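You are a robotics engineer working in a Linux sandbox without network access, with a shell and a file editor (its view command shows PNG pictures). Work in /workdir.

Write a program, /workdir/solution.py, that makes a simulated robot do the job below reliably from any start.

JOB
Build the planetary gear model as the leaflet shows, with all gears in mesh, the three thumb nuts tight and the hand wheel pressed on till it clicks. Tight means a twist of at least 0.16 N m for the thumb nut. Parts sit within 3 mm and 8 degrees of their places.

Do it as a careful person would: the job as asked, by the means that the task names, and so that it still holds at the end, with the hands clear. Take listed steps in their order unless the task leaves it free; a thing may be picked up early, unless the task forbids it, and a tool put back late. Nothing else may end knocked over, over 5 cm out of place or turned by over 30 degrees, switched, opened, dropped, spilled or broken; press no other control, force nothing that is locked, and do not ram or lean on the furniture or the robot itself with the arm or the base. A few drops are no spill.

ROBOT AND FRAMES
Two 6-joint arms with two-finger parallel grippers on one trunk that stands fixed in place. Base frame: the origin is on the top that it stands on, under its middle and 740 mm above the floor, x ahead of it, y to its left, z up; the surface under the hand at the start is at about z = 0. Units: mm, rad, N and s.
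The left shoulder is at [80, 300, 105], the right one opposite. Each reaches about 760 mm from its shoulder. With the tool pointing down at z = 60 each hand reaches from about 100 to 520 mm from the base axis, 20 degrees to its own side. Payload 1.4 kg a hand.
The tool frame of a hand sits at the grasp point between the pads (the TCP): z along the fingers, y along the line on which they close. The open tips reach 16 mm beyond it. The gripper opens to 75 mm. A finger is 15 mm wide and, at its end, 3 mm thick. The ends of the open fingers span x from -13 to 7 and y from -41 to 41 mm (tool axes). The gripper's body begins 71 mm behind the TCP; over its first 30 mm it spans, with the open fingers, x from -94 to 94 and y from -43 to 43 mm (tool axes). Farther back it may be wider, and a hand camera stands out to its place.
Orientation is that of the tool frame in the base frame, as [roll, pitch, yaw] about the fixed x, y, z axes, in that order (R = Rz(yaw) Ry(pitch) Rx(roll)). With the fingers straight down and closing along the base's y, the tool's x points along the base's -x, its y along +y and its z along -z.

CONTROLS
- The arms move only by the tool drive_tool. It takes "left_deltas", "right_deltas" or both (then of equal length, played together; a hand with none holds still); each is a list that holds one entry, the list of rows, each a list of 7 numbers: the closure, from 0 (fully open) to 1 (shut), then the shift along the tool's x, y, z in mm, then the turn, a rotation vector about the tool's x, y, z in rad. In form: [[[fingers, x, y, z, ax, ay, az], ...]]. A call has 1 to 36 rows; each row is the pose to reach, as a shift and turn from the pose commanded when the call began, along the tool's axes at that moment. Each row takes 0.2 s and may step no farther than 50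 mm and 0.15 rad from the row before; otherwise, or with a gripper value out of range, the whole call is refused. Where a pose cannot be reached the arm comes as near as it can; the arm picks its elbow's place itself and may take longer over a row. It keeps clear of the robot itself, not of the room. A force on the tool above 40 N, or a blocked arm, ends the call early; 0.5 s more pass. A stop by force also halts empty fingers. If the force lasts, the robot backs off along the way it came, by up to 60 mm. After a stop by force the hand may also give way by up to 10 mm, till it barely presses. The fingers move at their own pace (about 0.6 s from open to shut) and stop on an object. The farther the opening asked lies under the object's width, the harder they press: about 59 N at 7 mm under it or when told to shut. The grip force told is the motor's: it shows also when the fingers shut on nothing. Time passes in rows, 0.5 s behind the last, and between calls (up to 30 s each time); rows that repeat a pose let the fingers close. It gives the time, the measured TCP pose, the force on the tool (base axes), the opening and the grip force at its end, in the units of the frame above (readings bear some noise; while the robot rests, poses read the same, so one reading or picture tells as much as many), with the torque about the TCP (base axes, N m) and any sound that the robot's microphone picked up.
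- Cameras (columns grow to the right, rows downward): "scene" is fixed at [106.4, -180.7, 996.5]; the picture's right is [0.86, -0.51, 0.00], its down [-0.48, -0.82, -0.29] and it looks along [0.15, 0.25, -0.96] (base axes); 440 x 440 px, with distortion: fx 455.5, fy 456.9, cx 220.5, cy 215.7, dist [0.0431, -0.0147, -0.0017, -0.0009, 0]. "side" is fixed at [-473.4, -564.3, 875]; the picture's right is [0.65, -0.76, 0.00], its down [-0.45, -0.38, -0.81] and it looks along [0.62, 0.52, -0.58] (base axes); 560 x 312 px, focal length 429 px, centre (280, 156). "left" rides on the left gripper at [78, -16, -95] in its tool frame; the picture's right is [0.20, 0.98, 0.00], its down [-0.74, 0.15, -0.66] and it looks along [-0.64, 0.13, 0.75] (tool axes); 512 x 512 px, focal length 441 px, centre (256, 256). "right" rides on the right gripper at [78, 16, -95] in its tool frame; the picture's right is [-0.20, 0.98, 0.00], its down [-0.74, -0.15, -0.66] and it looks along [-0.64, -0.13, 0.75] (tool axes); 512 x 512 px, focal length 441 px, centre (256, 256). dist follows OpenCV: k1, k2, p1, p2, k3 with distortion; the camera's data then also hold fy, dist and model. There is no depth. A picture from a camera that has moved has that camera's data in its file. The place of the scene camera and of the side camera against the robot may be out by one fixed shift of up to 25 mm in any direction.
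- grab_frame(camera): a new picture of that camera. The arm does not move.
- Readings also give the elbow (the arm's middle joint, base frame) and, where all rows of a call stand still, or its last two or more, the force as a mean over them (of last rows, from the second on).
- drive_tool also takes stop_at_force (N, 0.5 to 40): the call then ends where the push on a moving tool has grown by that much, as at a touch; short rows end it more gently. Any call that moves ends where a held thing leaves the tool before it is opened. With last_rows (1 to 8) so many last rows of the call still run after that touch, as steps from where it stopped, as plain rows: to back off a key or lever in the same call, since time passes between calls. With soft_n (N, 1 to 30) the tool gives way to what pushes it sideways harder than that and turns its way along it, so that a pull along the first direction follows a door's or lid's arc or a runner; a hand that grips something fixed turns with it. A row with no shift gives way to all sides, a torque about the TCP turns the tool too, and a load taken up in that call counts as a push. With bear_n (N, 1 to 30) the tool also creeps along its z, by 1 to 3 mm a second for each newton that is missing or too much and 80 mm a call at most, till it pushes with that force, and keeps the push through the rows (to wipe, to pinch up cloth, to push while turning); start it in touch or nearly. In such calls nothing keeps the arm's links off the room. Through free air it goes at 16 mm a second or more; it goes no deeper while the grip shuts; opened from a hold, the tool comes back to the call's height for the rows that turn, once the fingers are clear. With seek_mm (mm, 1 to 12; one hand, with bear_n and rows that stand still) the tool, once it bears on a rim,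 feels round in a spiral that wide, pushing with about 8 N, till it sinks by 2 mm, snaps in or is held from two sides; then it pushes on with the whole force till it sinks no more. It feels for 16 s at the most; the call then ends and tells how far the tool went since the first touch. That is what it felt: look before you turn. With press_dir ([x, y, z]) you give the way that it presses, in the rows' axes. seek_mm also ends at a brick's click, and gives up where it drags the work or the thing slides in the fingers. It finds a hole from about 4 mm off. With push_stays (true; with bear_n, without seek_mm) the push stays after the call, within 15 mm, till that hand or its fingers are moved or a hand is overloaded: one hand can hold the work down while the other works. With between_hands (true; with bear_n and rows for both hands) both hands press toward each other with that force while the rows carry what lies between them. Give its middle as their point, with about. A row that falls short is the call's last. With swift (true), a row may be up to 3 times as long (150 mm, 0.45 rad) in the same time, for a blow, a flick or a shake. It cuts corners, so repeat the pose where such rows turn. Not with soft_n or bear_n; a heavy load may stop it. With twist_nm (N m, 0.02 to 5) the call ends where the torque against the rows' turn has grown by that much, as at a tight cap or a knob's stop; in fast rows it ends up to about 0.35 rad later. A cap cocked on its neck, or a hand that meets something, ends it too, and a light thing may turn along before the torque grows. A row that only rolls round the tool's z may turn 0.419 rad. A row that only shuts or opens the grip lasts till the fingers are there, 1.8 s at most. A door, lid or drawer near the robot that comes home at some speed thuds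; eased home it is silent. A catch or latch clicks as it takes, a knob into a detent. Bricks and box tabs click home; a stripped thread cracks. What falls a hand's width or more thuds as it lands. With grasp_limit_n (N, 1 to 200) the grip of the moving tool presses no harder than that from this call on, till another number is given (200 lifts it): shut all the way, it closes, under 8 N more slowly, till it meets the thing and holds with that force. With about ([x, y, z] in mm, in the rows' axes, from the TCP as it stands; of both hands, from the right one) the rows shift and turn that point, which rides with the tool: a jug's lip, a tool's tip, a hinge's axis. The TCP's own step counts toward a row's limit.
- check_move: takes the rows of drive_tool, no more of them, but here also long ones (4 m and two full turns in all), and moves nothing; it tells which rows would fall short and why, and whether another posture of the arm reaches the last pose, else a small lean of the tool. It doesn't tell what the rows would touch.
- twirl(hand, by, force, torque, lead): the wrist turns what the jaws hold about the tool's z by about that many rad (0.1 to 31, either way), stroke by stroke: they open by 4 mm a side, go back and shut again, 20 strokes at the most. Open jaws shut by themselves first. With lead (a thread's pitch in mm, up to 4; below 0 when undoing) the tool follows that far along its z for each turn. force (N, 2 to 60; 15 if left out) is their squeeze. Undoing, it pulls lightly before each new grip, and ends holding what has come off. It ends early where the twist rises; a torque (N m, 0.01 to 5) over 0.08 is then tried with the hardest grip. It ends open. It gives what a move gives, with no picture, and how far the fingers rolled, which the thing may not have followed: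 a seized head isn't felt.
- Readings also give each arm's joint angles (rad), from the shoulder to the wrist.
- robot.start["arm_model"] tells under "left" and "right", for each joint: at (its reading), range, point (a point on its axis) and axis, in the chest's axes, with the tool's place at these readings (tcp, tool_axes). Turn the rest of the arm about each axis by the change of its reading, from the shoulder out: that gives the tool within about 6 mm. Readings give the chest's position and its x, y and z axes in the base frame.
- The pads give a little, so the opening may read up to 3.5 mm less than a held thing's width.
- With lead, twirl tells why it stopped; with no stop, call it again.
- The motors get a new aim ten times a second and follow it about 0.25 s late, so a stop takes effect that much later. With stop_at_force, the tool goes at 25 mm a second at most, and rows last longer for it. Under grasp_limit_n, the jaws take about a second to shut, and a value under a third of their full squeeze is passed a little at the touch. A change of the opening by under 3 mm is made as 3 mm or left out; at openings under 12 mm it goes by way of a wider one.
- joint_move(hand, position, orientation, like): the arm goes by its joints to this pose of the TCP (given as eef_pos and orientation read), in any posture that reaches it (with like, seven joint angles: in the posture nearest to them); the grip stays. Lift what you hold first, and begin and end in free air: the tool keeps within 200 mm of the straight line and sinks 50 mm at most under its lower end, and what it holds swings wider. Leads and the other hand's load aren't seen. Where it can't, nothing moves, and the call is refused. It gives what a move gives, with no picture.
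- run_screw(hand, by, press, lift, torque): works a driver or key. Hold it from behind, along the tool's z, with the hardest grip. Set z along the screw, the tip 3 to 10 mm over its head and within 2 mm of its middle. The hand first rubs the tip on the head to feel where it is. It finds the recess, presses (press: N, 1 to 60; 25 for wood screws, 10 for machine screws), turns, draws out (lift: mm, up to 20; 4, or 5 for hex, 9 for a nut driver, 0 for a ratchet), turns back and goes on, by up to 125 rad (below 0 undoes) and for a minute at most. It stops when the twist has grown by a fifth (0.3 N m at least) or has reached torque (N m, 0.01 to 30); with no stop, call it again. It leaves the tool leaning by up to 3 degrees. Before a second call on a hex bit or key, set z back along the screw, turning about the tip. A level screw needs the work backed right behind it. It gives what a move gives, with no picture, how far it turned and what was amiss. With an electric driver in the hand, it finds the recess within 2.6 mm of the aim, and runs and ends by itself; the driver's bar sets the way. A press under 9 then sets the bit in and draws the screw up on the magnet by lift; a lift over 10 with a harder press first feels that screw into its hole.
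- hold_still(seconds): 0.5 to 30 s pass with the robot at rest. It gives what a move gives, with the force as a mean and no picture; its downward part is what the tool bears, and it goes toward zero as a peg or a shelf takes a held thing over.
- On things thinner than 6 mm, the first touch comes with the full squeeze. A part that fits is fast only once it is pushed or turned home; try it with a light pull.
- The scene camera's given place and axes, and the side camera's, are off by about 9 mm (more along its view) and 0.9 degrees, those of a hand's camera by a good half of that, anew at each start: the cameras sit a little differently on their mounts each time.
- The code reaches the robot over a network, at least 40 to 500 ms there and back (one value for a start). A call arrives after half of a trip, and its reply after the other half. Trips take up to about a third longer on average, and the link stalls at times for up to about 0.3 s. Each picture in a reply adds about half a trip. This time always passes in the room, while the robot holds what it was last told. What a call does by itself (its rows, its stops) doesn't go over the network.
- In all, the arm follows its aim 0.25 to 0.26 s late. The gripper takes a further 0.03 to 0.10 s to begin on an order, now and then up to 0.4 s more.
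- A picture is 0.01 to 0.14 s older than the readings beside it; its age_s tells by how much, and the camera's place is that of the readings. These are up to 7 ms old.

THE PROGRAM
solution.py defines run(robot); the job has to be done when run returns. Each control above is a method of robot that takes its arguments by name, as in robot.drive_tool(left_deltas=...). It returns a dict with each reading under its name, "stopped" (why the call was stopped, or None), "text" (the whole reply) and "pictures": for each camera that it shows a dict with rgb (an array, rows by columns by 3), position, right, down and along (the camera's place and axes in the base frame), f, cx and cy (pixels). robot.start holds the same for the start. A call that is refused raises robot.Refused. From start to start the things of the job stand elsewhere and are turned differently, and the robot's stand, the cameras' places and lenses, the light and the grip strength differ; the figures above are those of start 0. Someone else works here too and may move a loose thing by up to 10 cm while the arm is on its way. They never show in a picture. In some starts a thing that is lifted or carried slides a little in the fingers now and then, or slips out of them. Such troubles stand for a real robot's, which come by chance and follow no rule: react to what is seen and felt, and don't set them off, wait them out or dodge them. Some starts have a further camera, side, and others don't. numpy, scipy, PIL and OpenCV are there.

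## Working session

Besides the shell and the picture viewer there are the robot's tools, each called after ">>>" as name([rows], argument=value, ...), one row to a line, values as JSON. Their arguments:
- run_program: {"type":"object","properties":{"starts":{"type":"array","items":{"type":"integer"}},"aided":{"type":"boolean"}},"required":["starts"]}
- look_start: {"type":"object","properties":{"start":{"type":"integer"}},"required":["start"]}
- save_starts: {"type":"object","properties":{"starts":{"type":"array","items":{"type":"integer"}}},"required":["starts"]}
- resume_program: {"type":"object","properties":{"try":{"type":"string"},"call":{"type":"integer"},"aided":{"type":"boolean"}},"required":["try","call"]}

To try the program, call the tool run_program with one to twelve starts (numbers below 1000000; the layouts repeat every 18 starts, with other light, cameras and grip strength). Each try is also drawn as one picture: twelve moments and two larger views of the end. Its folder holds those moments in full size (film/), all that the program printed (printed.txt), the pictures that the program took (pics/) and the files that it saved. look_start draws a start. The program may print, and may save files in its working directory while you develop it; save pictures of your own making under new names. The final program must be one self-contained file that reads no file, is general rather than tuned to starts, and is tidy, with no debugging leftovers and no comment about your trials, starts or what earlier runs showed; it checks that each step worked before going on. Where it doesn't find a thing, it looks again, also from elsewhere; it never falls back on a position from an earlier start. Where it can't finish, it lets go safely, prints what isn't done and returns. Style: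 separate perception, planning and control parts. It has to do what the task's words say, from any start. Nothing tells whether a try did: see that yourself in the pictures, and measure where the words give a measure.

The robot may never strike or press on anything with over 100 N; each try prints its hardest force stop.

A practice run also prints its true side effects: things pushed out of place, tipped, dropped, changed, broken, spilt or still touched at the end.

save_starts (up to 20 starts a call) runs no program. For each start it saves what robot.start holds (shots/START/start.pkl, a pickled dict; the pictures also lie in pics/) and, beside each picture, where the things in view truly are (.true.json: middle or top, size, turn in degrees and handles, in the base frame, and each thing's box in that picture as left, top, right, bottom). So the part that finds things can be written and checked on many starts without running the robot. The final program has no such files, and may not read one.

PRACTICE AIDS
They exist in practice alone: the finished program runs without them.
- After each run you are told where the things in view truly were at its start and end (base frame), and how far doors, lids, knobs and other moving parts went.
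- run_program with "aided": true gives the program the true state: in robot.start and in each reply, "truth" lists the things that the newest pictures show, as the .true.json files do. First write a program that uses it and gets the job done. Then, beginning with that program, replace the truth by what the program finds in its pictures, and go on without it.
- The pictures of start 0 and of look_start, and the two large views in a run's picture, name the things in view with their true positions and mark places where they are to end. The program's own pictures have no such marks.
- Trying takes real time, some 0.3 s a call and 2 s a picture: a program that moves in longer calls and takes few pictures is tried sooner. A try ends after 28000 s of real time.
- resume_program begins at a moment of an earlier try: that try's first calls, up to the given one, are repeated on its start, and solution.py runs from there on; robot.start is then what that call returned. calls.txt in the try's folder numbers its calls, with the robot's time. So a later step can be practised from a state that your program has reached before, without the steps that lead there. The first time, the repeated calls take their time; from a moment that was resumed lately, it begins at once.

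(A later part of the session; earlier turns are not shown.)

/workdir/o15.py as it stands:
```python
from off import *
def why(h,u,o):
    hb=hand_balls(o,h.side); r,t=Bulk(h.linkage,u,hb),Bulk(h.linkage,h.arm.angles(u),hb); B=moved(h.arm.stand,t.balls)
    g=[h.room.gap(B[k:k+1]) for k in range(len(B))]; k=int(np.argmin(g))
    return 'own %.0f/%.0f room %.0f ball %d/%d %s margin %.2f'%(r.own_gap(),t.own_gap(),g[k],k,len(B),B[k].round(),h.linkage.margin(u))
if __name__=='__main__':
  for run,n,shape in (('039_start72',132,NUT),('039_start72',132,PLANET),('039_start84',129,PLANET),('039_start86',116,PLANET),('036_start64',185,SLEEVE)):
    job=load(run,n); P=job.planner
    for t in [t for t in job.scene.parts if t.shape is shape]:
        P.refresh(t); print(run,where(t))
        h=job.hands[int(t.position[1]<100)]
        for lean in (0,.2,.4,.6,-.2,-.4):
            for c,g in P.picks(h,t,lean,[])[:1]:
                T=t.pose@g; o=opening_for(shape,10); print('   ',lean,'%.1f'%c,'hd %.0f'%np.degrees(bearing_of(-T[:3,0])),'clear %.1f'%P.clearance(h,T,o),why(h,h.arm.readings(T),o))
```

```bash
cd /workdir && ls && cat mode.txt && wc -l src/*.py && cat o18.py
```

```text
__pycache__
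an1.py
an2.py
base0.py
build.py
c1.py
case.py
chk.pkl
chk2.pkl
conv.py
core.py
crop.py
d1.py
d2.py
d3.py
det.pkl
dev.py
devlib.py
dv.py
e.py
ed.py
err0.py
exp.py
fing.pkl
fing0.py
fing1.py
fit1.py
geo0.py
geo1.py
hooks.py
kin0.py
lg.sh
lint.py
m1.py
m2.py
mode.txt
mont.py
mot.pkl
o.txt
o1.py
o10.py
o11.py
o12.py
o13.py
o14.py
o15.py
o16.py
o17.py
o18.py
o2.py
o3.py
o4.py
o5.py
o6.py
o7.py
o8.py
o9.py
obs.pkl
off.py
old
ov.py
ovc.py
p1.pkl
pics
r1.txt
r2.txt
reg.py
resume.txt
runs
sc1.py
self_all.pkl
selfp.npy
shots
solution.py
src
start0
sv.py
t1.py
t2.py
t3.py
t4.py
t5.py
t6.py
t7.py
t8.py
t9.py
tri.py
truth.py
view
vis0.py
full
    14 src/00_head.py
   178 src/10_geometry.py
   340 src/20_shapes.py
   450 src/30_vision.py
   224 src/40_map.py
   334 src/45_scene.py
   339 src/50_plan.py
   277 src/60_hand.py
   164 src/70_survey.py
   408 src/80_job.py
  2728 total
from o15 import *
def own(b):
    points, ground = b.end[:, :3], b.foot * (1, 1, 0)
    gaps = np.array([beyond(*(np.abs(points - ground) - (36, 113, 64)).T), to_segment(points, ground, ground + 60 * UP) - 47,
                norm(points - (b.foot + b.shoulder) / 2, axis=1) - 58, to_segment(points, b.shoulder, b.elbow) - 36])-b.end[:,3]
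    i,k=np.unravel_index(gaps.argmin(),gaps.shape); return '%s/%d %.0f'%(['box','col','sh','up'][i],k,gaps.min())
def table(run,n,shape,side,leans=(0,.2,.4,.6,-.2,-.4,-.6),top=3):
    job=load(run,n); P=job.planner; h=job.hands[side]
    for t in [t for t in job.scene.parts if t.shape is shape]:
        P.refresh(t); print(run,where(t),'stand',tw(h.arm.stand),'offs',h.arm.offset.round(3),'bench',job.scene.room.bench[:3,3].round(),job.scene.room.doubt)
        o=opening_for(shape,10)
        for lean in leans:
            rows=[]
            for g in grasps(shape,lean):
                T=t.pose@g; us=[h.arm.readings(shift(z=z)@T) for z in (0,45)]; m=min(map(h.linkage.margin,us))
                if m>-.05:
                    hb=hand_balls(o,h.side); gap=min(h.gap(u,o) for u in us)
                    rows.append((min(gap/100,m),'  lean %.1f hd %4.0f slant %.2f m %.2f gap %.0f clear %.0f'%(lean,np.degrees(bearing_of(-T[:3,0])),slant(T),m,gap,P.clearance(h,T,o)),own(Bulk(h.linkage,us[0],hb)),own(Bulk(h.linkage,h.arm.angles(us[0]),hb)),why(h,us[0],o),us[0].round(2)))
            for r in sorted(rows,key=lambda r:-r[0])[:top]: print(*r[1:])
    return job
if __name__=='__main__':
    job=table('043_start105',283,SUN,0,top=2); print(job.hands[0].linkage.low.round(2),job.hands[0].linkage.high.round(2))
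    table('043_start102',462,PLANET,0,(0,.2,.4,-.2,-.3,-.4,-.5,-.6),2)
```

```bash
cd /workdir && cat src/50*.py | head -c 29000
```

```text
# ======================================================================
# Planning: the leaflet's steps, and how to take and carry each part
# ======================================================================

@dataclass(eq=False)
class Step:
    shape: Shape
    at: np.ndarray          # the part's seat, in the base's frame
    entry: float            # the height of its underside when it first meets its pin
    caught: float           # a height below which it has gone onto its pin
    name: str
    placed: np.ndarray = None       # the part's pose in the base's frame, once it is on its pin
    clicked: bool = False
    presses: int = 0
    troubles: int = 0
    avoid: list = field(default_factory=list)       # grasps that have gone wrong

    @property
    def push_fit(self):
        return self.shape in (BEARING, WHEEL)

    @property
    def force(self):
        return 30.0 if self.push_fit else 4.0 if self.shape in (RING, NUT) else 7.0

    @property
    def within(self):
        """How well the part has to be centred for it to go on."""
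        return 0.45 if self.shape in (PLANET, RING, BRIDGE) else 0.7

    @property
    def rest(self):
        """The height to which a push brings the part."""
        return 46.9 if self.shape is NUT else self.at[2]


def leaflet():
    centre = [(np.zeros(3), "")]
    posts = [(p, f" on post {k + 1}") for k, p in enumerate(Base.posts)]
    steps = []
    for shape, places, z, entry, caught in (
            (SPACER, [(np.zeros(3), " on the centre pin")], 0, 28, 20), (SPACER, posts, 0, 51, 43), (BEARING, posts, 8, 51, 45),
            (SUN, centre, 8, 28, 20), (PLANET, posts, 8, 20, 11.5), (RING, centre, 0, 20, 8), (SLEEVE, posts, 15, 51, 43),
            (BRIDGE, centre, 33, 51, 40), (NUT, posts, 39, 51, 48.4), (WHEEL, centre, 44, 54, 50)):
        steps += [Step(shape, p + z * UP, entry, caught, shape.name + where) for p, where in places]
    return steps


def meshed(shape, seat, mounted):
    """A seat, turned as little as it takes for a gear's teeth to fall between those of its neighbours."""
    if shape not in (PLANET, RING):
        return seat
    turns = [PI / 12 - yaw_of(T) if s is SUN else yaw_of(T) for s, T in mounted if s is (SUN if shape is PLANET else PLANET)]
    planet = np.angle(np.exp(12j * np.array(turns)).sum()) / 12
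    wanted = planet if shape is PLANET else planet / 3 + PI / 36
    return seat @ pose(rz(wrap(wanted - yaw_of(seat), shape.period)))


# For each part: the width between the pads, and how high above its underside the fingertips end.
GRIPS = {SPACER: (18.0, 1.5), BEARING: (22.0, -1.5), SUN: (15.8, 22.0), PLANET: (40.0, 2.0), RING: (14.5, 7.0),
         SLEEVE: (13.0, 8.0), BRIDGE: (67.0, -1.5), NUT: (24.0, 4.9), WHEEL: (44.0, 12.5)}
CLEAR = 92.0                # a height above everything on the table
WIDEST = 75.0
LEANS = (0.0, 0.2, 0.4, -0.2, -0.4, 0.6), (0.1, -0.1, 0.3, -0.3, 0.5, -0.5)    # of the fingers: the usual ones, and others
OFFSETS = (0.0, -3.5, 3.0)  # how far from the middle of the pads a round part may be taken

# Balls (x, y, z, radius) that cover the right gripper's body, and a finger, with y counted from its pad.
BODY_BALLS = np.array([(84, 18, -106, 16), (58, 0, -115, 20), (32, 0, -123, 22), (-46, 0, -109, 45), (-43, 0, -165, 39)]
                      + [(x, y, -89, 18) for x in (-76, -44, -12) for y in (-25, 0, 25)])
FINGER_BALLS = np.array([(7 + s * (back - 7), y, TIP - up, 0)
                         for up, back, thick in ((0, -7, 3), (8, -13, 4.3), (16, -19, 5.6), (28, -30, 7.6), (40, -41, 12.5), (53, -53, 18))
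                         for s in (0, 0.33, 0.67, 1) for y in (0, thick + s * (3 - thick))]
                        + [(-7, 11.5, -66, 16), (-25, 10, -66, 15), (-44, 9.5, -70, 15), (-60, 3, -60, 14), (-79, 0.5, -67, 22)])


def hand_balls(opening, side):
    fingers = [np.c_[on_finger(FINGER_BALLS[:, :3], s, opening), FINGER_BALLS[:, 3]] for s in (1, -1)]
    return np.vstack([*fingers, BODY_BALLS * (1, 1 if side == "right" else -1, 1, 1)])


class Bulk:
    """The room that an arm takes up at these joint angles, with a hand that is covered by these balls."""

    def __init__(self, linkage, u, hand):
        T, axes, (self.foot, self.shoulder, self.elbow, knuckle, wrist, _) = linkage.chain(u)
        self.end = np.r_[moved(T, hand), [(*knuckle, 50), (*wrist + 67 * axes[4] + (knuckle - wrist) / 6, 40)]]
        self.balls = np.r_[self.end, [(*self.elbow, 55), (*(self.elbow + knuckle) / 2, 40)]]

    def own_gap(self):
        """How far the wrist and the hand keep from the arm's foot and upper link, and from the robot's mast."""
        points, ground = self.end[:, :3], self.foot * (1, 1, 0)
        gaps = [beyond(*(np.abs(points - ground) - (36, 113, 64)).T), to_segment(points, ground, ground + 60 * UP) - 47,
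                norm(points - (self.foot + self.shoulder) / 2, axis=1) - 58, to_segment(points, self.shoulder, self.elbow) - 36,
                to_segment(points, (0, 0, 0), (0, 0, 65)) - 47, to_segment(points, (-4, 0, 98), (-201, 0, 500)) - 26]
        return (np.min(gaps, 0) - self.end[:, 3]).min()


def grasps(shape, lean):
    """Poses of the tool, in the part's frame, in which it can hold the part."""
    width, tips = GRIPS[shape]
    height = (tips + 4 + 5 * abs(np.sin(lean))) * UP
    if shape is RING:
        places = [(58.75 * ray(a), a + s * PI / 2) for a in np.arange(0.5, 36, 2) * PI / 18 for s in (1, -1)]
    elif shape is BRIDGE:
        places = [((47 - width / 2) * ray(a), a + s * PI / 2) for a in np.arange(3) * shape.period for s in (1, -1)]
    else:
        places = [(np.zeros(3), a) for a in (np.arange(0.5, 12) * PI / 6 if shape is PLANET else np.arange(24) * PI / 12)]
    back = 2.0 if shape is PLANET else 0.5
    return [pose(tool_axes(heading, lean), p + height) @ shift(back, 0, 4 - TIP) for p, heading in places]


def on_nut(place, heading):
    """The pose of a tool that turns a nut. It leans, so that the wrist stays nearly over the post."""
    return pose(tool_axes(heading, 0.17), place + (GRIPS[NUT][1] + 4) * UP) @ shift(0.5, 0, 4 - TIP)


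def opening_for(shape, spare):
    return min(WIDEST, GRIPS[shape][0] + spare)


def slant(tool):
    """The angle between a tool's fingers and straight down."""
    return tilt_of(tool @ pose(POINTING_DOWN))


def cheapest(options):
    """Those of these pairs that have a finite cost as their first item, in the order of it."""
    return sorted((option for option in options if option[0] < np.inf), key=lambda option: option[0])


def tried(hand, tool, avoid):
    return any(side == hand.side and norm(to_twist(inverse(T) @ tool)[3:]) < 0.4 for side, T in avoid)


@dataclass
class Plan:
    hand: "Hand"
    grasp: np.ndarray       # the tool in the part's frame
    goal: np.ndarray        # the part in the world, where it is to go
    cost: float
    relay: bool = False     # whether the goal is only a place on the table

    def approach(self, shape, T):
        """The way by which the open fingers come to a part at T, in its frame: its direction and its length."""
        if slant(self.grasp) < 0.65:
            return UP, shape.height - GRIPS[shape][1]
        return T[2, :3], shape.radius + 4


class Planner:
    def __init__(self, scene, hands):
        self.scene, self.hands = scene, hands
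        self.heights, self.tubes = None, []

    def refresh(self, but=None):
        """Takes note of where things stand now."""
        scene = self.scene
        self.heights = scene.floor.heights()
        self.tubes = []
        for shape, T in scene.bodies(but):
            lean = np.sin(tilt_of(T))
            for x, y, inner, outer, z0, z1 in shape.tubes():
                outer += (z1 - z0) * lean / 2 + (2.5 if shape in (PLANET, SUN) else 0)
                middle = apply(T, (x, y, (z0 + z1) / 2))
                self.tubes.append((*middle[:2], inner, outer, 0, middle[2] + (z1 - z0) / 2 + outer * lean + shape.crank))

    def floor(self, points):
        on_base = (np.abs(apply(inverse(self.scene.base.pose), points)[:, :2]) < Base.radius + 1).all(1)
        return np.where(on_base, Base.levels[0], self.scene.floor.at(self.heights, points))

    def clearance(self, hand, tool, opening):
        """How near a hand comes to other things when it goes straight down to this pose."""
        balls = moved(tool, hand_balls(opening, hand.side))
        heights = balls[:, 2] - balls[:, 3] - self.floor(balls[:, :3])
        if heights[apply(inverse(tool), balls[:, :3])[:, 2] < TIP - 1].min() < 1:
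            return 0.0
        return min((to_tubes(balls, self.tubes) - balls[:, 3]).min(), heights[balls[:, 3] > 0].min() - 2)

    def headroom(self, tool, opening, level):
        """How far the fingertips stay above the table, the boards and the slate."""
        tips = [on_finger([(x, y, TIP) for x in (-7, 7) for y in (0, 3)], side, opening + 3) for side in (1, -1)]
        points = apply(tool, np.vstack(tips))
        floor = self.floor(points)
        return (points[:, 2] - (np.maximum(floor, 6) if level in (None, 6) else floor)).min()

    def strain(self, hand, tool, lifts, opening):
        """A cost of having the tool at this pose and at these heights above it; infinite if it cannot."""
        readings = [hand.arm.readings(shift(z=lift) @ tool) for lift in lifts]
        margin = min(map(hand.linkage.margin, readings))
        if margin < 0.03 or tool[1, 3] * hand.inward > 135:
            return np.inf
        gap = min(hand.gap(u, opening) for u in readings)
        return np.inf if gap < 3 else 0.08 / margin + 0.15 * readings[-1][5] ** 2 + 12 / gap

    def crowding(self, hand, tool, opening):
        gap = self.clearance(hand, tool, opening)
        return np.inf if gap < 0.5 else 4 / gap

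    def widest(self, hand, thing, tools):
        """The widest opening with which a hand can look at a part from these poses."""
        self.refresh(but=thing)
        least = opening_for(thing.shape, 10)
        for opening in np.arange(WIDEST, least, -10):
            if all(self.strain(hand, T, (0,), opening + 8) + self.crowding(hand, T, opening + 8) < np.inf for T in tools):
                return opening
        return least

    def picks(self, hand, thing, lean, avoid):
        """The grasps that a hand can take on a part, with their costs, the best first."""
        shape, found = thing.shape, []
        for offset, grasp in itertools.product((0.0,) if shape.period else OFFSETS, grasps(shape, lean)):
            if offset and cheapest(found)[3:]:
                break
            grasp = grasp @ shift(offset)
            tool, opening = thing.pose @ grasp, opening_for(shape, 10)
            raised = max(0.0, 1.2 - self.headroom(tool, opening, thing.level))
            if raised > 6 or slant(tool) > 0.7 or tried(hand, tool, avoid):
                continue
            grasp = shift(z=raised) @ grasp
            tool = thing.pose @ grasp
            cost = self.strain(hand, tool, (0, 45), opening) + 0.5 * (raised + abs(offset)) + 3 * abs(lean) + 2 * slant(tool) ** 2
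            if cost < np.inf:
                found.append((cost + self.crowding(hand, tool, opening), grasp))
        return cheapest(found)

    def put(self, hand, shape, grasp, seat, lift):
        """The best turn of a part on a seat for this grasp: its cost and the part's pose."""
        best, opening = (np.inf, seat), opening_for(shape, 7)
        for turn in np.arange(0, 2 * PI - 0.01, max(shape.period, PI / 18) if shape.period else PI / 12):
            goal = seat @ pose(rz(turn))
            tool = goal @ grasp
            if abs(wrap(bearing_of(-tool[:3, 0]) - bearing_of(tool[:3, 3] - hand.linkage.foot))) < 2.2:
                cost = self.strain(hand, tool, (0, lift), opening)
                if cost < best[0]:
                    best = min(best, (cost + self.crowding(hand, tool, opening), goal), key=lambda item: item[0])
        return best

    def transfer(self, hand, thing, seat, lift, leans, avoid=()):
        """The best way for one hand to bring a part to a seat, or None."""
        plans = []
        for lean in leans:
            for cost, grasp in self.picks(hand, thing, lean, avoid)[:4 if thing.shape in (RING, BRIDGE) else 1]:
                if not plans or cost < min(plan.cost for plan in plans):
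                    more, goal = self.put(hand, thing.shape, grasp, seat, lift)
                    plans += [Plan(hand, grasp, goal, cost + more)] * int(more < np.inf)
        return min(plans, key=lambda plan: plan.cost, default=None)

    def side_picks(self, hand, thing, avoid):
        """Grasps across a part that lies on its side or its top, leaning toward the end that belongs up."""
        shape, found = thing.shape, []
        middle, opening = apply(thing.pose, shape.middle), opening_for(shape, 10)
        ways = np.arange(12) * PI / 6 if tilt_of(thing.pose) > 3 else bearing_of(thing.pose[:3, 2]) + np.array([0, PI])
        for way, lean, offset in itertools.product(ways, (0.75, 0.68, 0.6, 0.4, 0.25, 0.1, -0.1, -0.25, -0.4, -0.52, -0.6), OFFSETS):
            tool = pose(tool_axes(way, lean), middle) @ shift(0.5 + offset, 0, 4 - TIP)
            raised = max(0.0, 1.0 - self.headroom(tool, opening, 0))
            grasp = inverse(thing.pose) @ shift(z=raised) @ tool
            turn = min(slant(grasp), PI - slant(grasp)) if shape.tumble <= PI / 2 else slant(grasp)
            if raised < 4 and not tried(hand, tool, avoid):
                cost = self.strain(hand, tool, (0, 45), opening) + self.crowding(hand, thing.pose @ grasp, opening)
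                found.append((cost + 0.5 * (raised + abs(offset)) + 8 * turn, grasp))
        return cheapest(found)

    def stand(self, hand, shape, grasp):
        """The best way to put a part on the table as nearly upright as this grasp allows: its cost and the part's pose."""
        best, place, opening = (np.inf, None), self.spare_place(shape, hand)[:3, 3], opening_for(shape, 8)
        for heading, lean in itertools.product(np.arange(24) * PI / 12, (0, 0.2, 0.4, 0.6, 0.7, 0.78, -0.2, -0.4, -0.52, -0.6)):
            T = shape.centred(tool_axes(heading, lean) @ grasp[:3, :3].T, place)
            T = shift(z=-min(shape.lowest(T), self.headroom(T @ grasp, opening, 0) - 2.5)) @ T
            tilt = min(tilt_of(T), PI - tilt_of(T)) if shape.tumble <= PI / 2 else tilt_of(T)
            cost = self.strain(hand, T @ grasp, (0, 30, 60), opening) + 10 * tilt
            if cost < best[0]:
                best = min(best, (cost + self.crowding(hand, T @ grasp, opening), T), key=lambda item: item[0])
        return best

    def righting(self, hand, thing, avoid):
        """How a hand can turn a part that has fallen over toward upright, or None."""
        for cost, grasp in self.side_picks(hand, thing, avoid)[:3]:
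            more, goal = self.stand(hand, thing.shape, grasp)
            if more < np.inf:
                return Plan(hand, grasp, goal, cost + more, relay=True)
        return None

    def spare_place(self, shape, hand=None):
        """A bare place on the table, between the arms or else in front of this hand."""
        floor = self.scene.floor
        ideal = np.array([200.0, 0.0]) if hand is None else hand.linkage.foot[:2] * (1, 0.6) + (170, 0)
        points = floor.points[::2, ::2].reshape(-1, 3)
        points = points[(np.abs(points[:, :2] - ideal - (15, 0)) < 112).all(1)]
        room = floor.at(floor.room(), points)
        for x, y, _, outer, *_ in self.tubes:
            room = np.minimum(room, np.hypot(points[:, 0] - x, points[:, 1] - y) - outer)
        room = np.minimum(room, np.abs(apply(inverse(self.scene.base.pose), points)[:, :2]).max(1) - Base.radius)
        merit = np.minimum(room - shape.radius, 40) - 0.1 * np.abs(points[:, :2] - ideal).sum(1)
        return shift(*points[merit.argmax(), :2])

    def plan(self, step, seat, thing, avoid, leans):
        """How to bring a part to its seat: at once, or else first to a place that both hands reach."""
        self.refresh(but=thing)
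        lift = max(step.entry, Base.post_top) + 12 - step.at[2]
        plans = [self.transfer(hand, thing, seat, lift, leans[:4], avoid) for hand in self.hands]
        best = min(filter(None, plans), key=lambda plan: plan.cost, default=None)
        spare = self.spare_place(step.shape)
        if (best is None or best.cost > 6) and norm(spare[:2, 3] - thing.position[:2]) > 70:
            for plan in filter(None, (self.transfer(hand, thing, spare, 30, leans, avoid) for hand in self.hands)):
                plan.cost, plan.relay = plan.cost + 4, True
                best = plan if best is None or plan.cost < best.cost else best
        if best is None and tilt_of(thing.pose) > 0.6 and thing.shape.radius < 30:
            plans = [self.righting(hand, thing, avoid) for hand in self.hands]
            best = min(filter(None, plans), key=lambda plan: plan.cost, default=None)
        return best

    def put_aside(self, hand):
        """Where a hand can put down what it holds."""
        self.refresh()
        shape, grasp = hand.load.shape, inverse(hand.load.pose)
        cost, goal = self.stand(hand, shape, grasp)
        return Plan(hand, grasp, self.spare_place(shape) if goal is None else goal, cost, relay=True)

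    def regrip(self, shape, T, avoid):
        """How to get hold of a part that is on its pin, or None."""
        self.refresh()
        plans = [Plan(hand, grasp, T, cost) for hand in self.hands for lean in (0.0, 0.2)
                 for cost, grasp in self.picks(hand, Thing(shape, T), lean, avoid)[:1]]
        return min(plans, key=lambda plan: plan.cost, default=None)

    def stroke(self, place):
        """The hand that can turn a nut farthest at one go, and its headings from the first to the last."""
        strokes = []
        for hand in self.hands:
            headings = bearing_of(place - hand.linkage.foot) + np.arange(1.75, -1.8, -0.14)
            tools = [on_nut(place, heading) for heading in headings]
            margins = [hand.linkage.margin(hand.arm.readings(T)) if self.strain(hand, T, (0,), opening_for(NUT, 9)) < np.inf else 0
                       for T in tools]
            for _, run in itertools.groupby(zip(headings, margins), key=lambda item: item[1] > 0.08):
                run = np.array(list(run))
                run = run[max(0, len(run) - 22) // 2:][:22]
                strokes += [(np.minimum(run[:, 1], 0.2).sum(), hand, run[:, 0])] * int(run[0, 1] > 0.08 and len(run) > 3)
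        return max(strokes, key=lambda stroke: stroke[0], default=(0, None, None))[1:]
```

```bash
cd /workdir && cat src/80*.py
```

```text
# ======================================================================
# Control: taking parts and putting them on
# ======================================================================

class Fitter:
    PITCH = 1.25            # of the posts' thread
    TWIST = 0.23            # N m with which a nut is tightened, over what it takes to run it down

    def __init__(self, scene, scout, planner):
        self.scene, self.scout, self.planner = scene, scout, planner

    def close_on(self, plan, shape, T):
        """Lowers the open fingers round a part at T and shuts them."""
        hand, grasp = plan.hand, plan.grasp
        hand.move(T @ grasp, step=4)
        short = (inverse(T) @ hand.tool - grasp)[:3, 3] @ plan.approach(shape, T)[0]
        if short > 4.5:
            raise Trouble(f"the fingers do not get down round the {shape.name}", T[:3, 3])
        if short > 0.8:
            hand.move(T @ grasp)
        miss = to_twist(inverse(hand.tool) @ T @ grasp)
        expected = from_twist(miss * (1, 0, 1, 0, 1, 0)) @ inverse(grasp)
        hand.grip(0)
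        if abs(hand.opening + 1.5 - GRIPS[shape][0]) > 3:
            hand.grip(max(hand.opening + 6, opening_for(shape, 10)))
            raise Trouble(f"the fingers have not closed on the {shape.name}", T[:3, 3])
        hand.load = Load(shape, expected, expected, hand.opening)

    def clear_off(self, hand, least=0.0):
        """Goes straight up, by at least this much, until the hand and its load are above the posts."""
        over_base = norm(hand.tool[:2, 3] - self.scene.base.position[:2]) < 110
        hand.rise(max(least, (Base.levels[0] + Base.post_top + 14 if over_base else 40) - hand.lowest(hand.tool)))

    def take(self, plan, thing):
        hand, shape, scene = plan.hand, thing.shape, self.scene
        self.scout.call(hand)
        way, length = plan.approach(shape, thing.pose)
        high, low = (shift(z=z) @ thing.pose @ shift(*along * way) @ plan.grasp for z, along in ((25, 20), (0, length + 7)))
        hand.spread(self.planner.widest(hand, thing, (high, low)))
        hand.travel(high)
        thing = scene.renew(thing, (3, 3, 3, 0.05, 0.05, 0.1))
        try:
            for k in range(2):
                if thing not in self.scout.look(hand, shaded=thing).fits:
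                    raise Trouble(f"the {shape.name} is not where it was seen", thing.position)
                if k:
                    hand.grip(opening_for(shape, 10))
                hand.settle(thing.pose @ shift(*(length + 7 - 3 * k) * way) @ plan.grasp, tries=2 * k, within=1.0)
            self.close_on(plan, shape, thing.pose)
        except Trouble:
            scene.misses.append(thing.position)
            raise
        finally:
            scene.map.remove(thing)
        self.clear_off(hand, 40)

    def set_down(self, plan):
        hand, shape = plan.hand, plan.hand.load.shape
        hand.travel(shift(z=20) @ plan.goal @ inverse(hand.load.pose))
        self.scene.fit_held(self.scout.look(hand), hand.load)
        for z in (6, -1.5):
            hand.move(shift(z=z) @ plan.goal @ inverse(hand.load.pose), step=5)
        T = hand.tool @ hand.load.pose
        hand.let_go()
        self.clear_off(hand, 35)
        if tilt_of(T) < 0.15:
            self.scene.note_part(shape, pose(rz(yaw_of(T)), T[:3, 3] * (1, 1, 0)))
        else:
            hand.spread()
            self.scout.search(T[:3, 3])

    def sight(self, hand, seat):
        """Measures the base, the part in the hand and the gears it must mesh with. Gives the seat, turned to suit these."""
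        view, shape = self.scout.watch(hand), hand.load.shape
        self.scene.fit_held(view, hand.load)
        if shape in (PLANET, RING):
            seated = [on for _, on in self.scene.fit_gears(view, hand.carried(view))]
            if shape is RING and not all(seated):
                raise Trouble("a planet gear seems to be off its seat")
        return meshed(shape, seat, self.scene.model.mounted)

    def over(self, hand, seat, height):
        """The tool's pose that holds its part over a seat, this high above the slate."""
        return self.scene.base.pose @ shift(z=height - seat[2, 3]) @ seat @ inverse(hand.load.pose)

    def height(self, hand):
        return (inverse(self.scene.base.pose) @ hand.tool @ hand.load.pose)[2, 3]

    def align(self, hand, step, seat, aside):
        """Brings the part in the hand just over its pin, or a little aside of it, until a picture shows it there."""
        for k in range(5):
            within = step.within * (1 + k / 8)
            hand.settle(self.over(hand, aside @ seat, step.entry + 3), 0.8 * within)
            seat = self.sight(hand, seat)
            miss = to_twist(inverse(self.scene.base.pose @ aside @ seat) @ hand.tool @ hand.load.pose)
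            if norm(miss[:2]) < within and abs(miss[5]) * step.shape.radius * bool(step.shape.period) < 1.5 * within:
                break
        return seat

    def push(self, hand, step):
        """Pushes the part in the hand down for as long as it goes. Gives the height at which it ends."""
        height, hand.clicked = self.height(hand), False
        for _ in range(5):
            before = height
            hand.press(step.force, 2 + max(0.0, height - step.rest) / min(14, 1.3 * step.force))
            if step.push_fit:
                hand.press(3, 1.6)
            height = self.height(hand)
            step.clicked |= hand.clicked
            if height < step.rest + 1.5 or height > before - 3 or not step.push_fit and height > step.entry - 8:
                break
        return height

    def leave(self, hand, step, seat, height):
        """Lets go of a part on its pin, and looks how it sits."""
        shape, scene = step.shape, self.scene
        step.placed = shift(z=max(0.0, height - seat[2, 3])) @ seat
        hand.let_go()
        self.clear_off(hand, shape.height + shape.crank - GRIPS[shape][1] + 10)
        view = self.scout.watch(hand)
        found = scene.find_on_pin(view, shape, seat, step.entry)
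        step.placed = step.placed if found is None else found
        scene.fit_gears(view, [(shape, scene.base.pose @ step.placed)])

    def mount(self, step, plan):
        hand, scene = plan.hand, self.scene
        seat = pose(rz(yaw_of(inverse(scene.base.pose) @ plan.goal)), step.at)
        hand.travel(self.over(hand, seat, max(65, step.entry + 12)))
        scene.renew(scene.base, (1, 1, 5, 0.05, 0.05, 0.01))
        seat = self.sight(hand, seat)
        hand.move(self.over(hand, seat, max(59, step.entry + 9)), self.over(hand, seat, step.entry + 9), step=8)
        for attempt in range(7):
            seat = self.align(hand, step, seat, shift(*0.6 * (attempt > 1) * ray(2.4 * attempt)))
            height = self.push(hand, step)
            if height < step.caught:
                return self.leave(hand, step, seat, height)
            hand.move(*(self.over(hand, seat, step.entry + z) for z in (16, 16, 12, 9)), step=8)
        raise Trouble(f"the {step.name} does not go on")

    def press_again(self, step):
        """Takes hold of a part that stands too high on its pin, and pushes it once more."""
        scene, shape = self.scene, step.shape
        plan = self.planner.regrip(shape, scene.base.pose @ step.placed, step.avoid)
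        if not plan:
            raise Trouble(f"no hand can get at the {step.name}")
        hand = plan.hand
        self.scout.call(hand)
        hand.spread(opening_for(shape, 9))
        hand.travel(scene.base.pose @ shift(z=max(15, 62 - step.placed[2, 3])) @ step.placed @ plan.grasp)
        self.scout.watch(hand)
        hand.settle(scene.base.pose @ shift(z=shape.height - GRIPS[shape][1] + 4) @ step.placed @ plan.grasp, 1.0, 2)
        self.close_on(plan, shape, scene.base.pose @ step.placed)
        self.leave(hand, step, pose(step.placed[:3, :3], step.at), self.push(hand, step))

    def nut_place(self, step):
        return apply(self.scene.base.pose, step.placed[:3, 3])

    def look_at_nut(self, hand, step):
        self.scene.renew(self.scene.base, (1.5, 1.5, 1, 0.01, 0.01, 0.02))
        T, fit = self.scene.fit_mounted(self.scout.watch(hand), NUT, step.placed, lift=1.5)
        if fit.score > 0.35:
            step.placed[2, 3] = T[2, 3]

    def turn_nut(self, hand, step, angles, **options):
        """Turns the shut hand clockwise about the post through these angles. Gives how far it has turned."""
        axis, start = shift(*self.nut_place(step)), hand.tool
        hand.trace([axis @ pose(rz(-a), -a * self.PITCH / 2 / PI * UP) @ inverse(axis) @ start for a in angles], **options)
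        return (0.1 - yaw_of(hand.tool @ inverse(start))) % (2 * PI) - 0.1

    def snug(self, hand, step, running, most):
        """Turns a nut on in small steps with the hardest grip, until the wrist bears the twist asked for."""
        hand.grip(0)
        turned, twists = 0.0, [0.0]
        while turned < most and len(twists) < 30 and min(twists[-2:]) < self.TWIST:
            turned += self.turn_nut(hand, step, [0.05] * 3)
            twists.append(hand.torque[2] - running)
        return turned, min(twists[-2:]) >= self.TWIST or np.median(twists[-7:]) > 0.8 * self.TWIST

    def tighten(self, step):
        """Runs a nut down stroke by stroke, and tightens it."""
        hand, headings = self.planner.stroke(self.nut_place(step))
        if not hand:
            raise Trouble(f"no hand can turn the {step.name}")
        self.scout.call(hand)
        turns = headings[0] - headings
        turned, frictions, heights, stiff = turns[len(turns) // 2], [], [], False
        hand.spread(opening_for(NUT, 9))
        hand.travel(on_nut(self.nut_place(step) + 20 * UP, headings[0] - turned))
        self.look_at_nut(hand, step)
        hand.move(on_nut(self.nut_place(step), headings[0] - turned), step=8)
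        for stroke in range(int(110 / turns[-1])):
            back = np.linspace(turned, 0, int(abs(turned) / 0.36) + 2)
            if not hand.trace([on_nut(self.nut_place(step), headings[0] - a) for a in [*back, 0]], swift=True) and hand.stopped:
                raise Trouble(f"the {hand.side} hand was stopped: {hand.stopped}")
            if stroke % 3 == 0 or step.placed[2, 3] < step.at[2] + 0.5:
                self.look_at_nut(hand, step)
                heights.append(step.placed[2, 3])
            hand.settle(on_nut(self.nut_place(step), headings[0]), 1.4, 1)
            stalled = len(heights) > 1 and heights[-1] > heights[-2] - 0.08 * turns[-1]
            down = step.placed[2, 3] < step.at[2] + 2.2
            tight = False
            if stiff or stalled and down:
                turned, tight = self.snug(hand, step, np.clip(np.median(frictions or [0.06]), 0.03, 0.15), min(1.0, turns[-1]))
                stiff, heights = False, heights[-1:]
            else:
                hand.grip(0, force=25)
                if abs(hand.opening + 1 - GRIPS[NUT][0]) > 3:
                    raise Trouble(f"the fingers have not closed on the {step.name}")
                pressing = dict(bear_n=5, press_dir=hand.way_down()) if stalled else {}
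                turned = self.turn_nut(hand, step, turns[1:], twist_nm=0.12, **pressing)
                stiff = bool(hand.stopped)
                frictions += [hand.torque[2]] * (not stiff)
            step.placed[2, 3] = max(step.at[2], step.placed[2, 3] - turned * self.PITCH / 2 / PI)
            hand.grip(opening_for(NUT, 9))
            if tight:
                self.clear_off(hand)
                if not down:
                    raise Trouble(f"the {step.name} jams on its thread")
                return
        raise Trouble(f"the {step.name} does not get tight")


# ======================================================================
# Control: the job, step by step
# ======================================================================

class Job:
    PATIENCE = 8            # troubles that one step may have

    def __init__(self, robot):
        self.hands = [Hand(robot, side) for side in ("left", "right")]
        self.scene = Scene(hand.arm for hand in self.hands)
        for hand in self.hands:
            hand.room = self.scene.room
        self.steps, self.done = leaflet(), []
        self.scout = Scout(self.scene, self.hands, self.steps)
        self.planner = Planner(self.scene, self.hands)
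        self.fitter = Fitter(self.scene, self.scout, self.planner)
        self.errors = (Trouble, robot.Refused, np.linalg.LinAlgError)

    def choose(self, step):
        """The plan for a step, and the part to take for it. One that has fallen on the base goes first."""
        def cost(plan, thing):
            return plan.cost + 3 * scene.missed(thing) - 20 * (norm(thing.position[:2] - scene.base.position[:2]) < Base.radius)

        scene = self.scene
        things = sorted((t for t in scene.parts if t.shape is step.shape), key=lambda t: scene.missed(t) - trust(t))
        seat = scene.base.pose @ meshed(step.shape, shift(*step.at), scene.model.mounted)
        if not things:
            raise Trouble(f"no {step.shape.name} is to be seen")
        things = things[:self.scout.needed(step.shape)]
        for avoid, leans in itertools.product((step.avoid, []), LEANS):
            plans = [(self.planner.plan(step, seat, thing, avoid, leans), thing) for thing in things]
            if any(plan for plan, _ in plans):
                return min(((plan, thing) for plan, thing in plans if plan), key=lambda item: cost(*item))
        scene.misses.append(things[0].position)
        scene.discard(things[0])
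        raise Trouble(f"no {step.shape.name} is within reach", things[0].position)

    def bring(self, step):
        """Puts a step's part on its pin, by way of the other hand if need be."""
        for _ in range(5):
            self.scene.map.fold()
            plan, thing = self.choose(step)
            step.avoid.append((plan.hand.side, thing.pose @ plan.grasp))
            self.fitter.take(plan, thing)
            if not plan.relay:
                self.fitter.mount(step, plan)
            else:
                self.fitter.set_down(plan)
            step.avoid.pop()
            if not plan.relay:
                return
        raise Trouble(f"the {step.name} cannot be brought to the base")

    def advance(self, step):
        """Does what a step needs next."""
        if step.placed is None:
            return self.bring(step)
        excess = step.placed[2, 3] - step.rest
        silent = step.shape is WHEEL and not step.clicked
        if (excess > (2.2 if step.shape is NUT else 1.2) or silent) and step.presses < 2 + step.push_fit:
            step.presses += 1
            return self.fitter.press_again(step)
        if excess > 2.5 and step.shape is not NUT:
            step.presses = 0
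            if not step.push_fit:
                self.scene.note_part(step.shape, self.scene.base.pose @ step.placed)
                step.placed = None
            raise Trouble(f"the {step.name} does not go down to its seat")
        if silent:
            print("The hand wheel is down on its shaft, but no click was heard.")
        if step.shape is NUT:
            self.fitter.tighten(step)
        self.scene.model.mounted.append((step.shape, pose(step.placed[:3, :3], step.at)))
        self.done.append(self.steps.pop(0))
        if step.shape is RING:
            self.check_planets()

    def check_planets(self):
        """Looks whether the ring has tipped a planet gear, and if so puts its step back on the list."""
        votes = {k: [] for k, step in enumerate(self.done) if step.shape is PLANET}
        for view in itertools.islice(self.scout.base_views(self.scout.nearest(self.scene.base.position)), 3):
            for k, seated in self.scene.fit_gears(view):
                votes[k].append(seated)
            if all(any(seated) for seated in votes.values()):
                return
        for k in sorted((k for k, seated in votes.items() if seated and not any(seated)), reverse=True):
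            step = self.done.pop(k)
            step.placed, step.presses = shift(z=2) @ self.scene.model.mounted.pop(k)[1], 0
            step.troubles += 1
            self.steps.insert(0, step)

    def get_clear(self, step):
        """Brings the hands up from their work. A part that is caught on its pin is left there."""
        for hand in self.hands:
            hand.feel()
            if hand.load:
                T = inverse(self.scene.base.pose) @ hand.tool @ hand.load.pose
                if norm(T[:2, 3] - step.at[:2]) < 4 and T[2, 3] < step.caught:
                    step.placed = pose(rz(yaw_of(T)), (*step.at[:2], max(T[2, 3], step.at[2])))
                    hand.let_go()
            elif hand.closure == 1 and hand.opening > 5:
                hand.let_go()
            self.fitter.clear_off(hand)

    def recover(self, step, place):
        """After a trouble: frees the hands, and finds out anew where the base and the parts are."""
        self.get_clear(step)
        hand = next((hand for hand in self.hands if hand.load), None)
        if hand:
            next(self.scout.base_views(hand))
            self.fitter.set_down(self.planner.put_aside(hand))
        for hand in self.hands:
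            hand.spread()
        if place is None or norm(place - self.scene.base.position) < 150:
            self.check_pin(step)
        if step.shape is RING:
            self.check_planets()
        self.scout.search(place)
        if self.held_up(step) and step.shape.radius < 15:
            self.scout.comb(step.shape)
        if self.held_up(step):
            self.scout.search(place, (0.8, -0.8))

    def held_up(self, step):
        """Whether a step has no part that is worth a try."""
        return step.placed is None and not any(t.shape is step.shape and self.scene.missed(t) < 2 for t in self.scene.parts)

    def check_pin(self, step):
        """Looks whether a step's part is on its pin."""
        found, sure = [], step.placed is not None
        for view in itertools.islice(self.scout.base_views(self.scout.nearest(self.scene.base.position)), 3):
            if not sure and step.shape not in self.scout.lacking():
                return
            found.append(self.scene.find_on_pin(view, step.shape, shift(*step.at), step.entry))
        found = [T for T in found if T is not None]
        if len(found) > 1:
            step.placed = sorted(found, key=lambda T: T[2, 3])[len(found) // 2]

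    def survey(self):
        for _ in range(3):
            try:
                return self.scout.survey()
            except self.errors as error:
                print(f"looking round: {error}")
        raise Trouble("the table cannot be surveyed")

    def build(self):
        trouble = None
        while self.steps:
            step = self.steps[0]
            try:
                if trouble:
                    self.recover(step, getattr(trouble, "place", None))
                    trouble = None
                else:
                    self.advance(step)
            except self.errors as error:
                print(f"{step.name}: {error}")
                trouble, step.troubles = error, step.troubles + 1
            if step.troubles > self.PATIENCE:
                raise Trouble(f"the {step.name} has gone wrong too often")

    def stand_back(self):
        """Puts down what the hands hold, and takes them clear of the work."""
        if self.steps and self.scene.base:
            with contextlib.suppress(*self.errors):
                self.get_clear(self.steps[0])
        for hand in self.hands:
            with contextlib.suppress(*self.errors):
                if hand.load:
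                    self.fitter.set_down(self.planner.put_aside(hand))
            with contextlib.suppress(*self.errors):
                hand.park()


def run(robot):
    job = Job(robot)
    try:
        job.survey()
        job.build()
    except job.errors as error:
        print(f"Stopped: {error}.")
    job.stand_back()
    print("Not done: " + ", ".join(step.name for step in job.steps) + "." if job.steps else "The gear model is built.")
```

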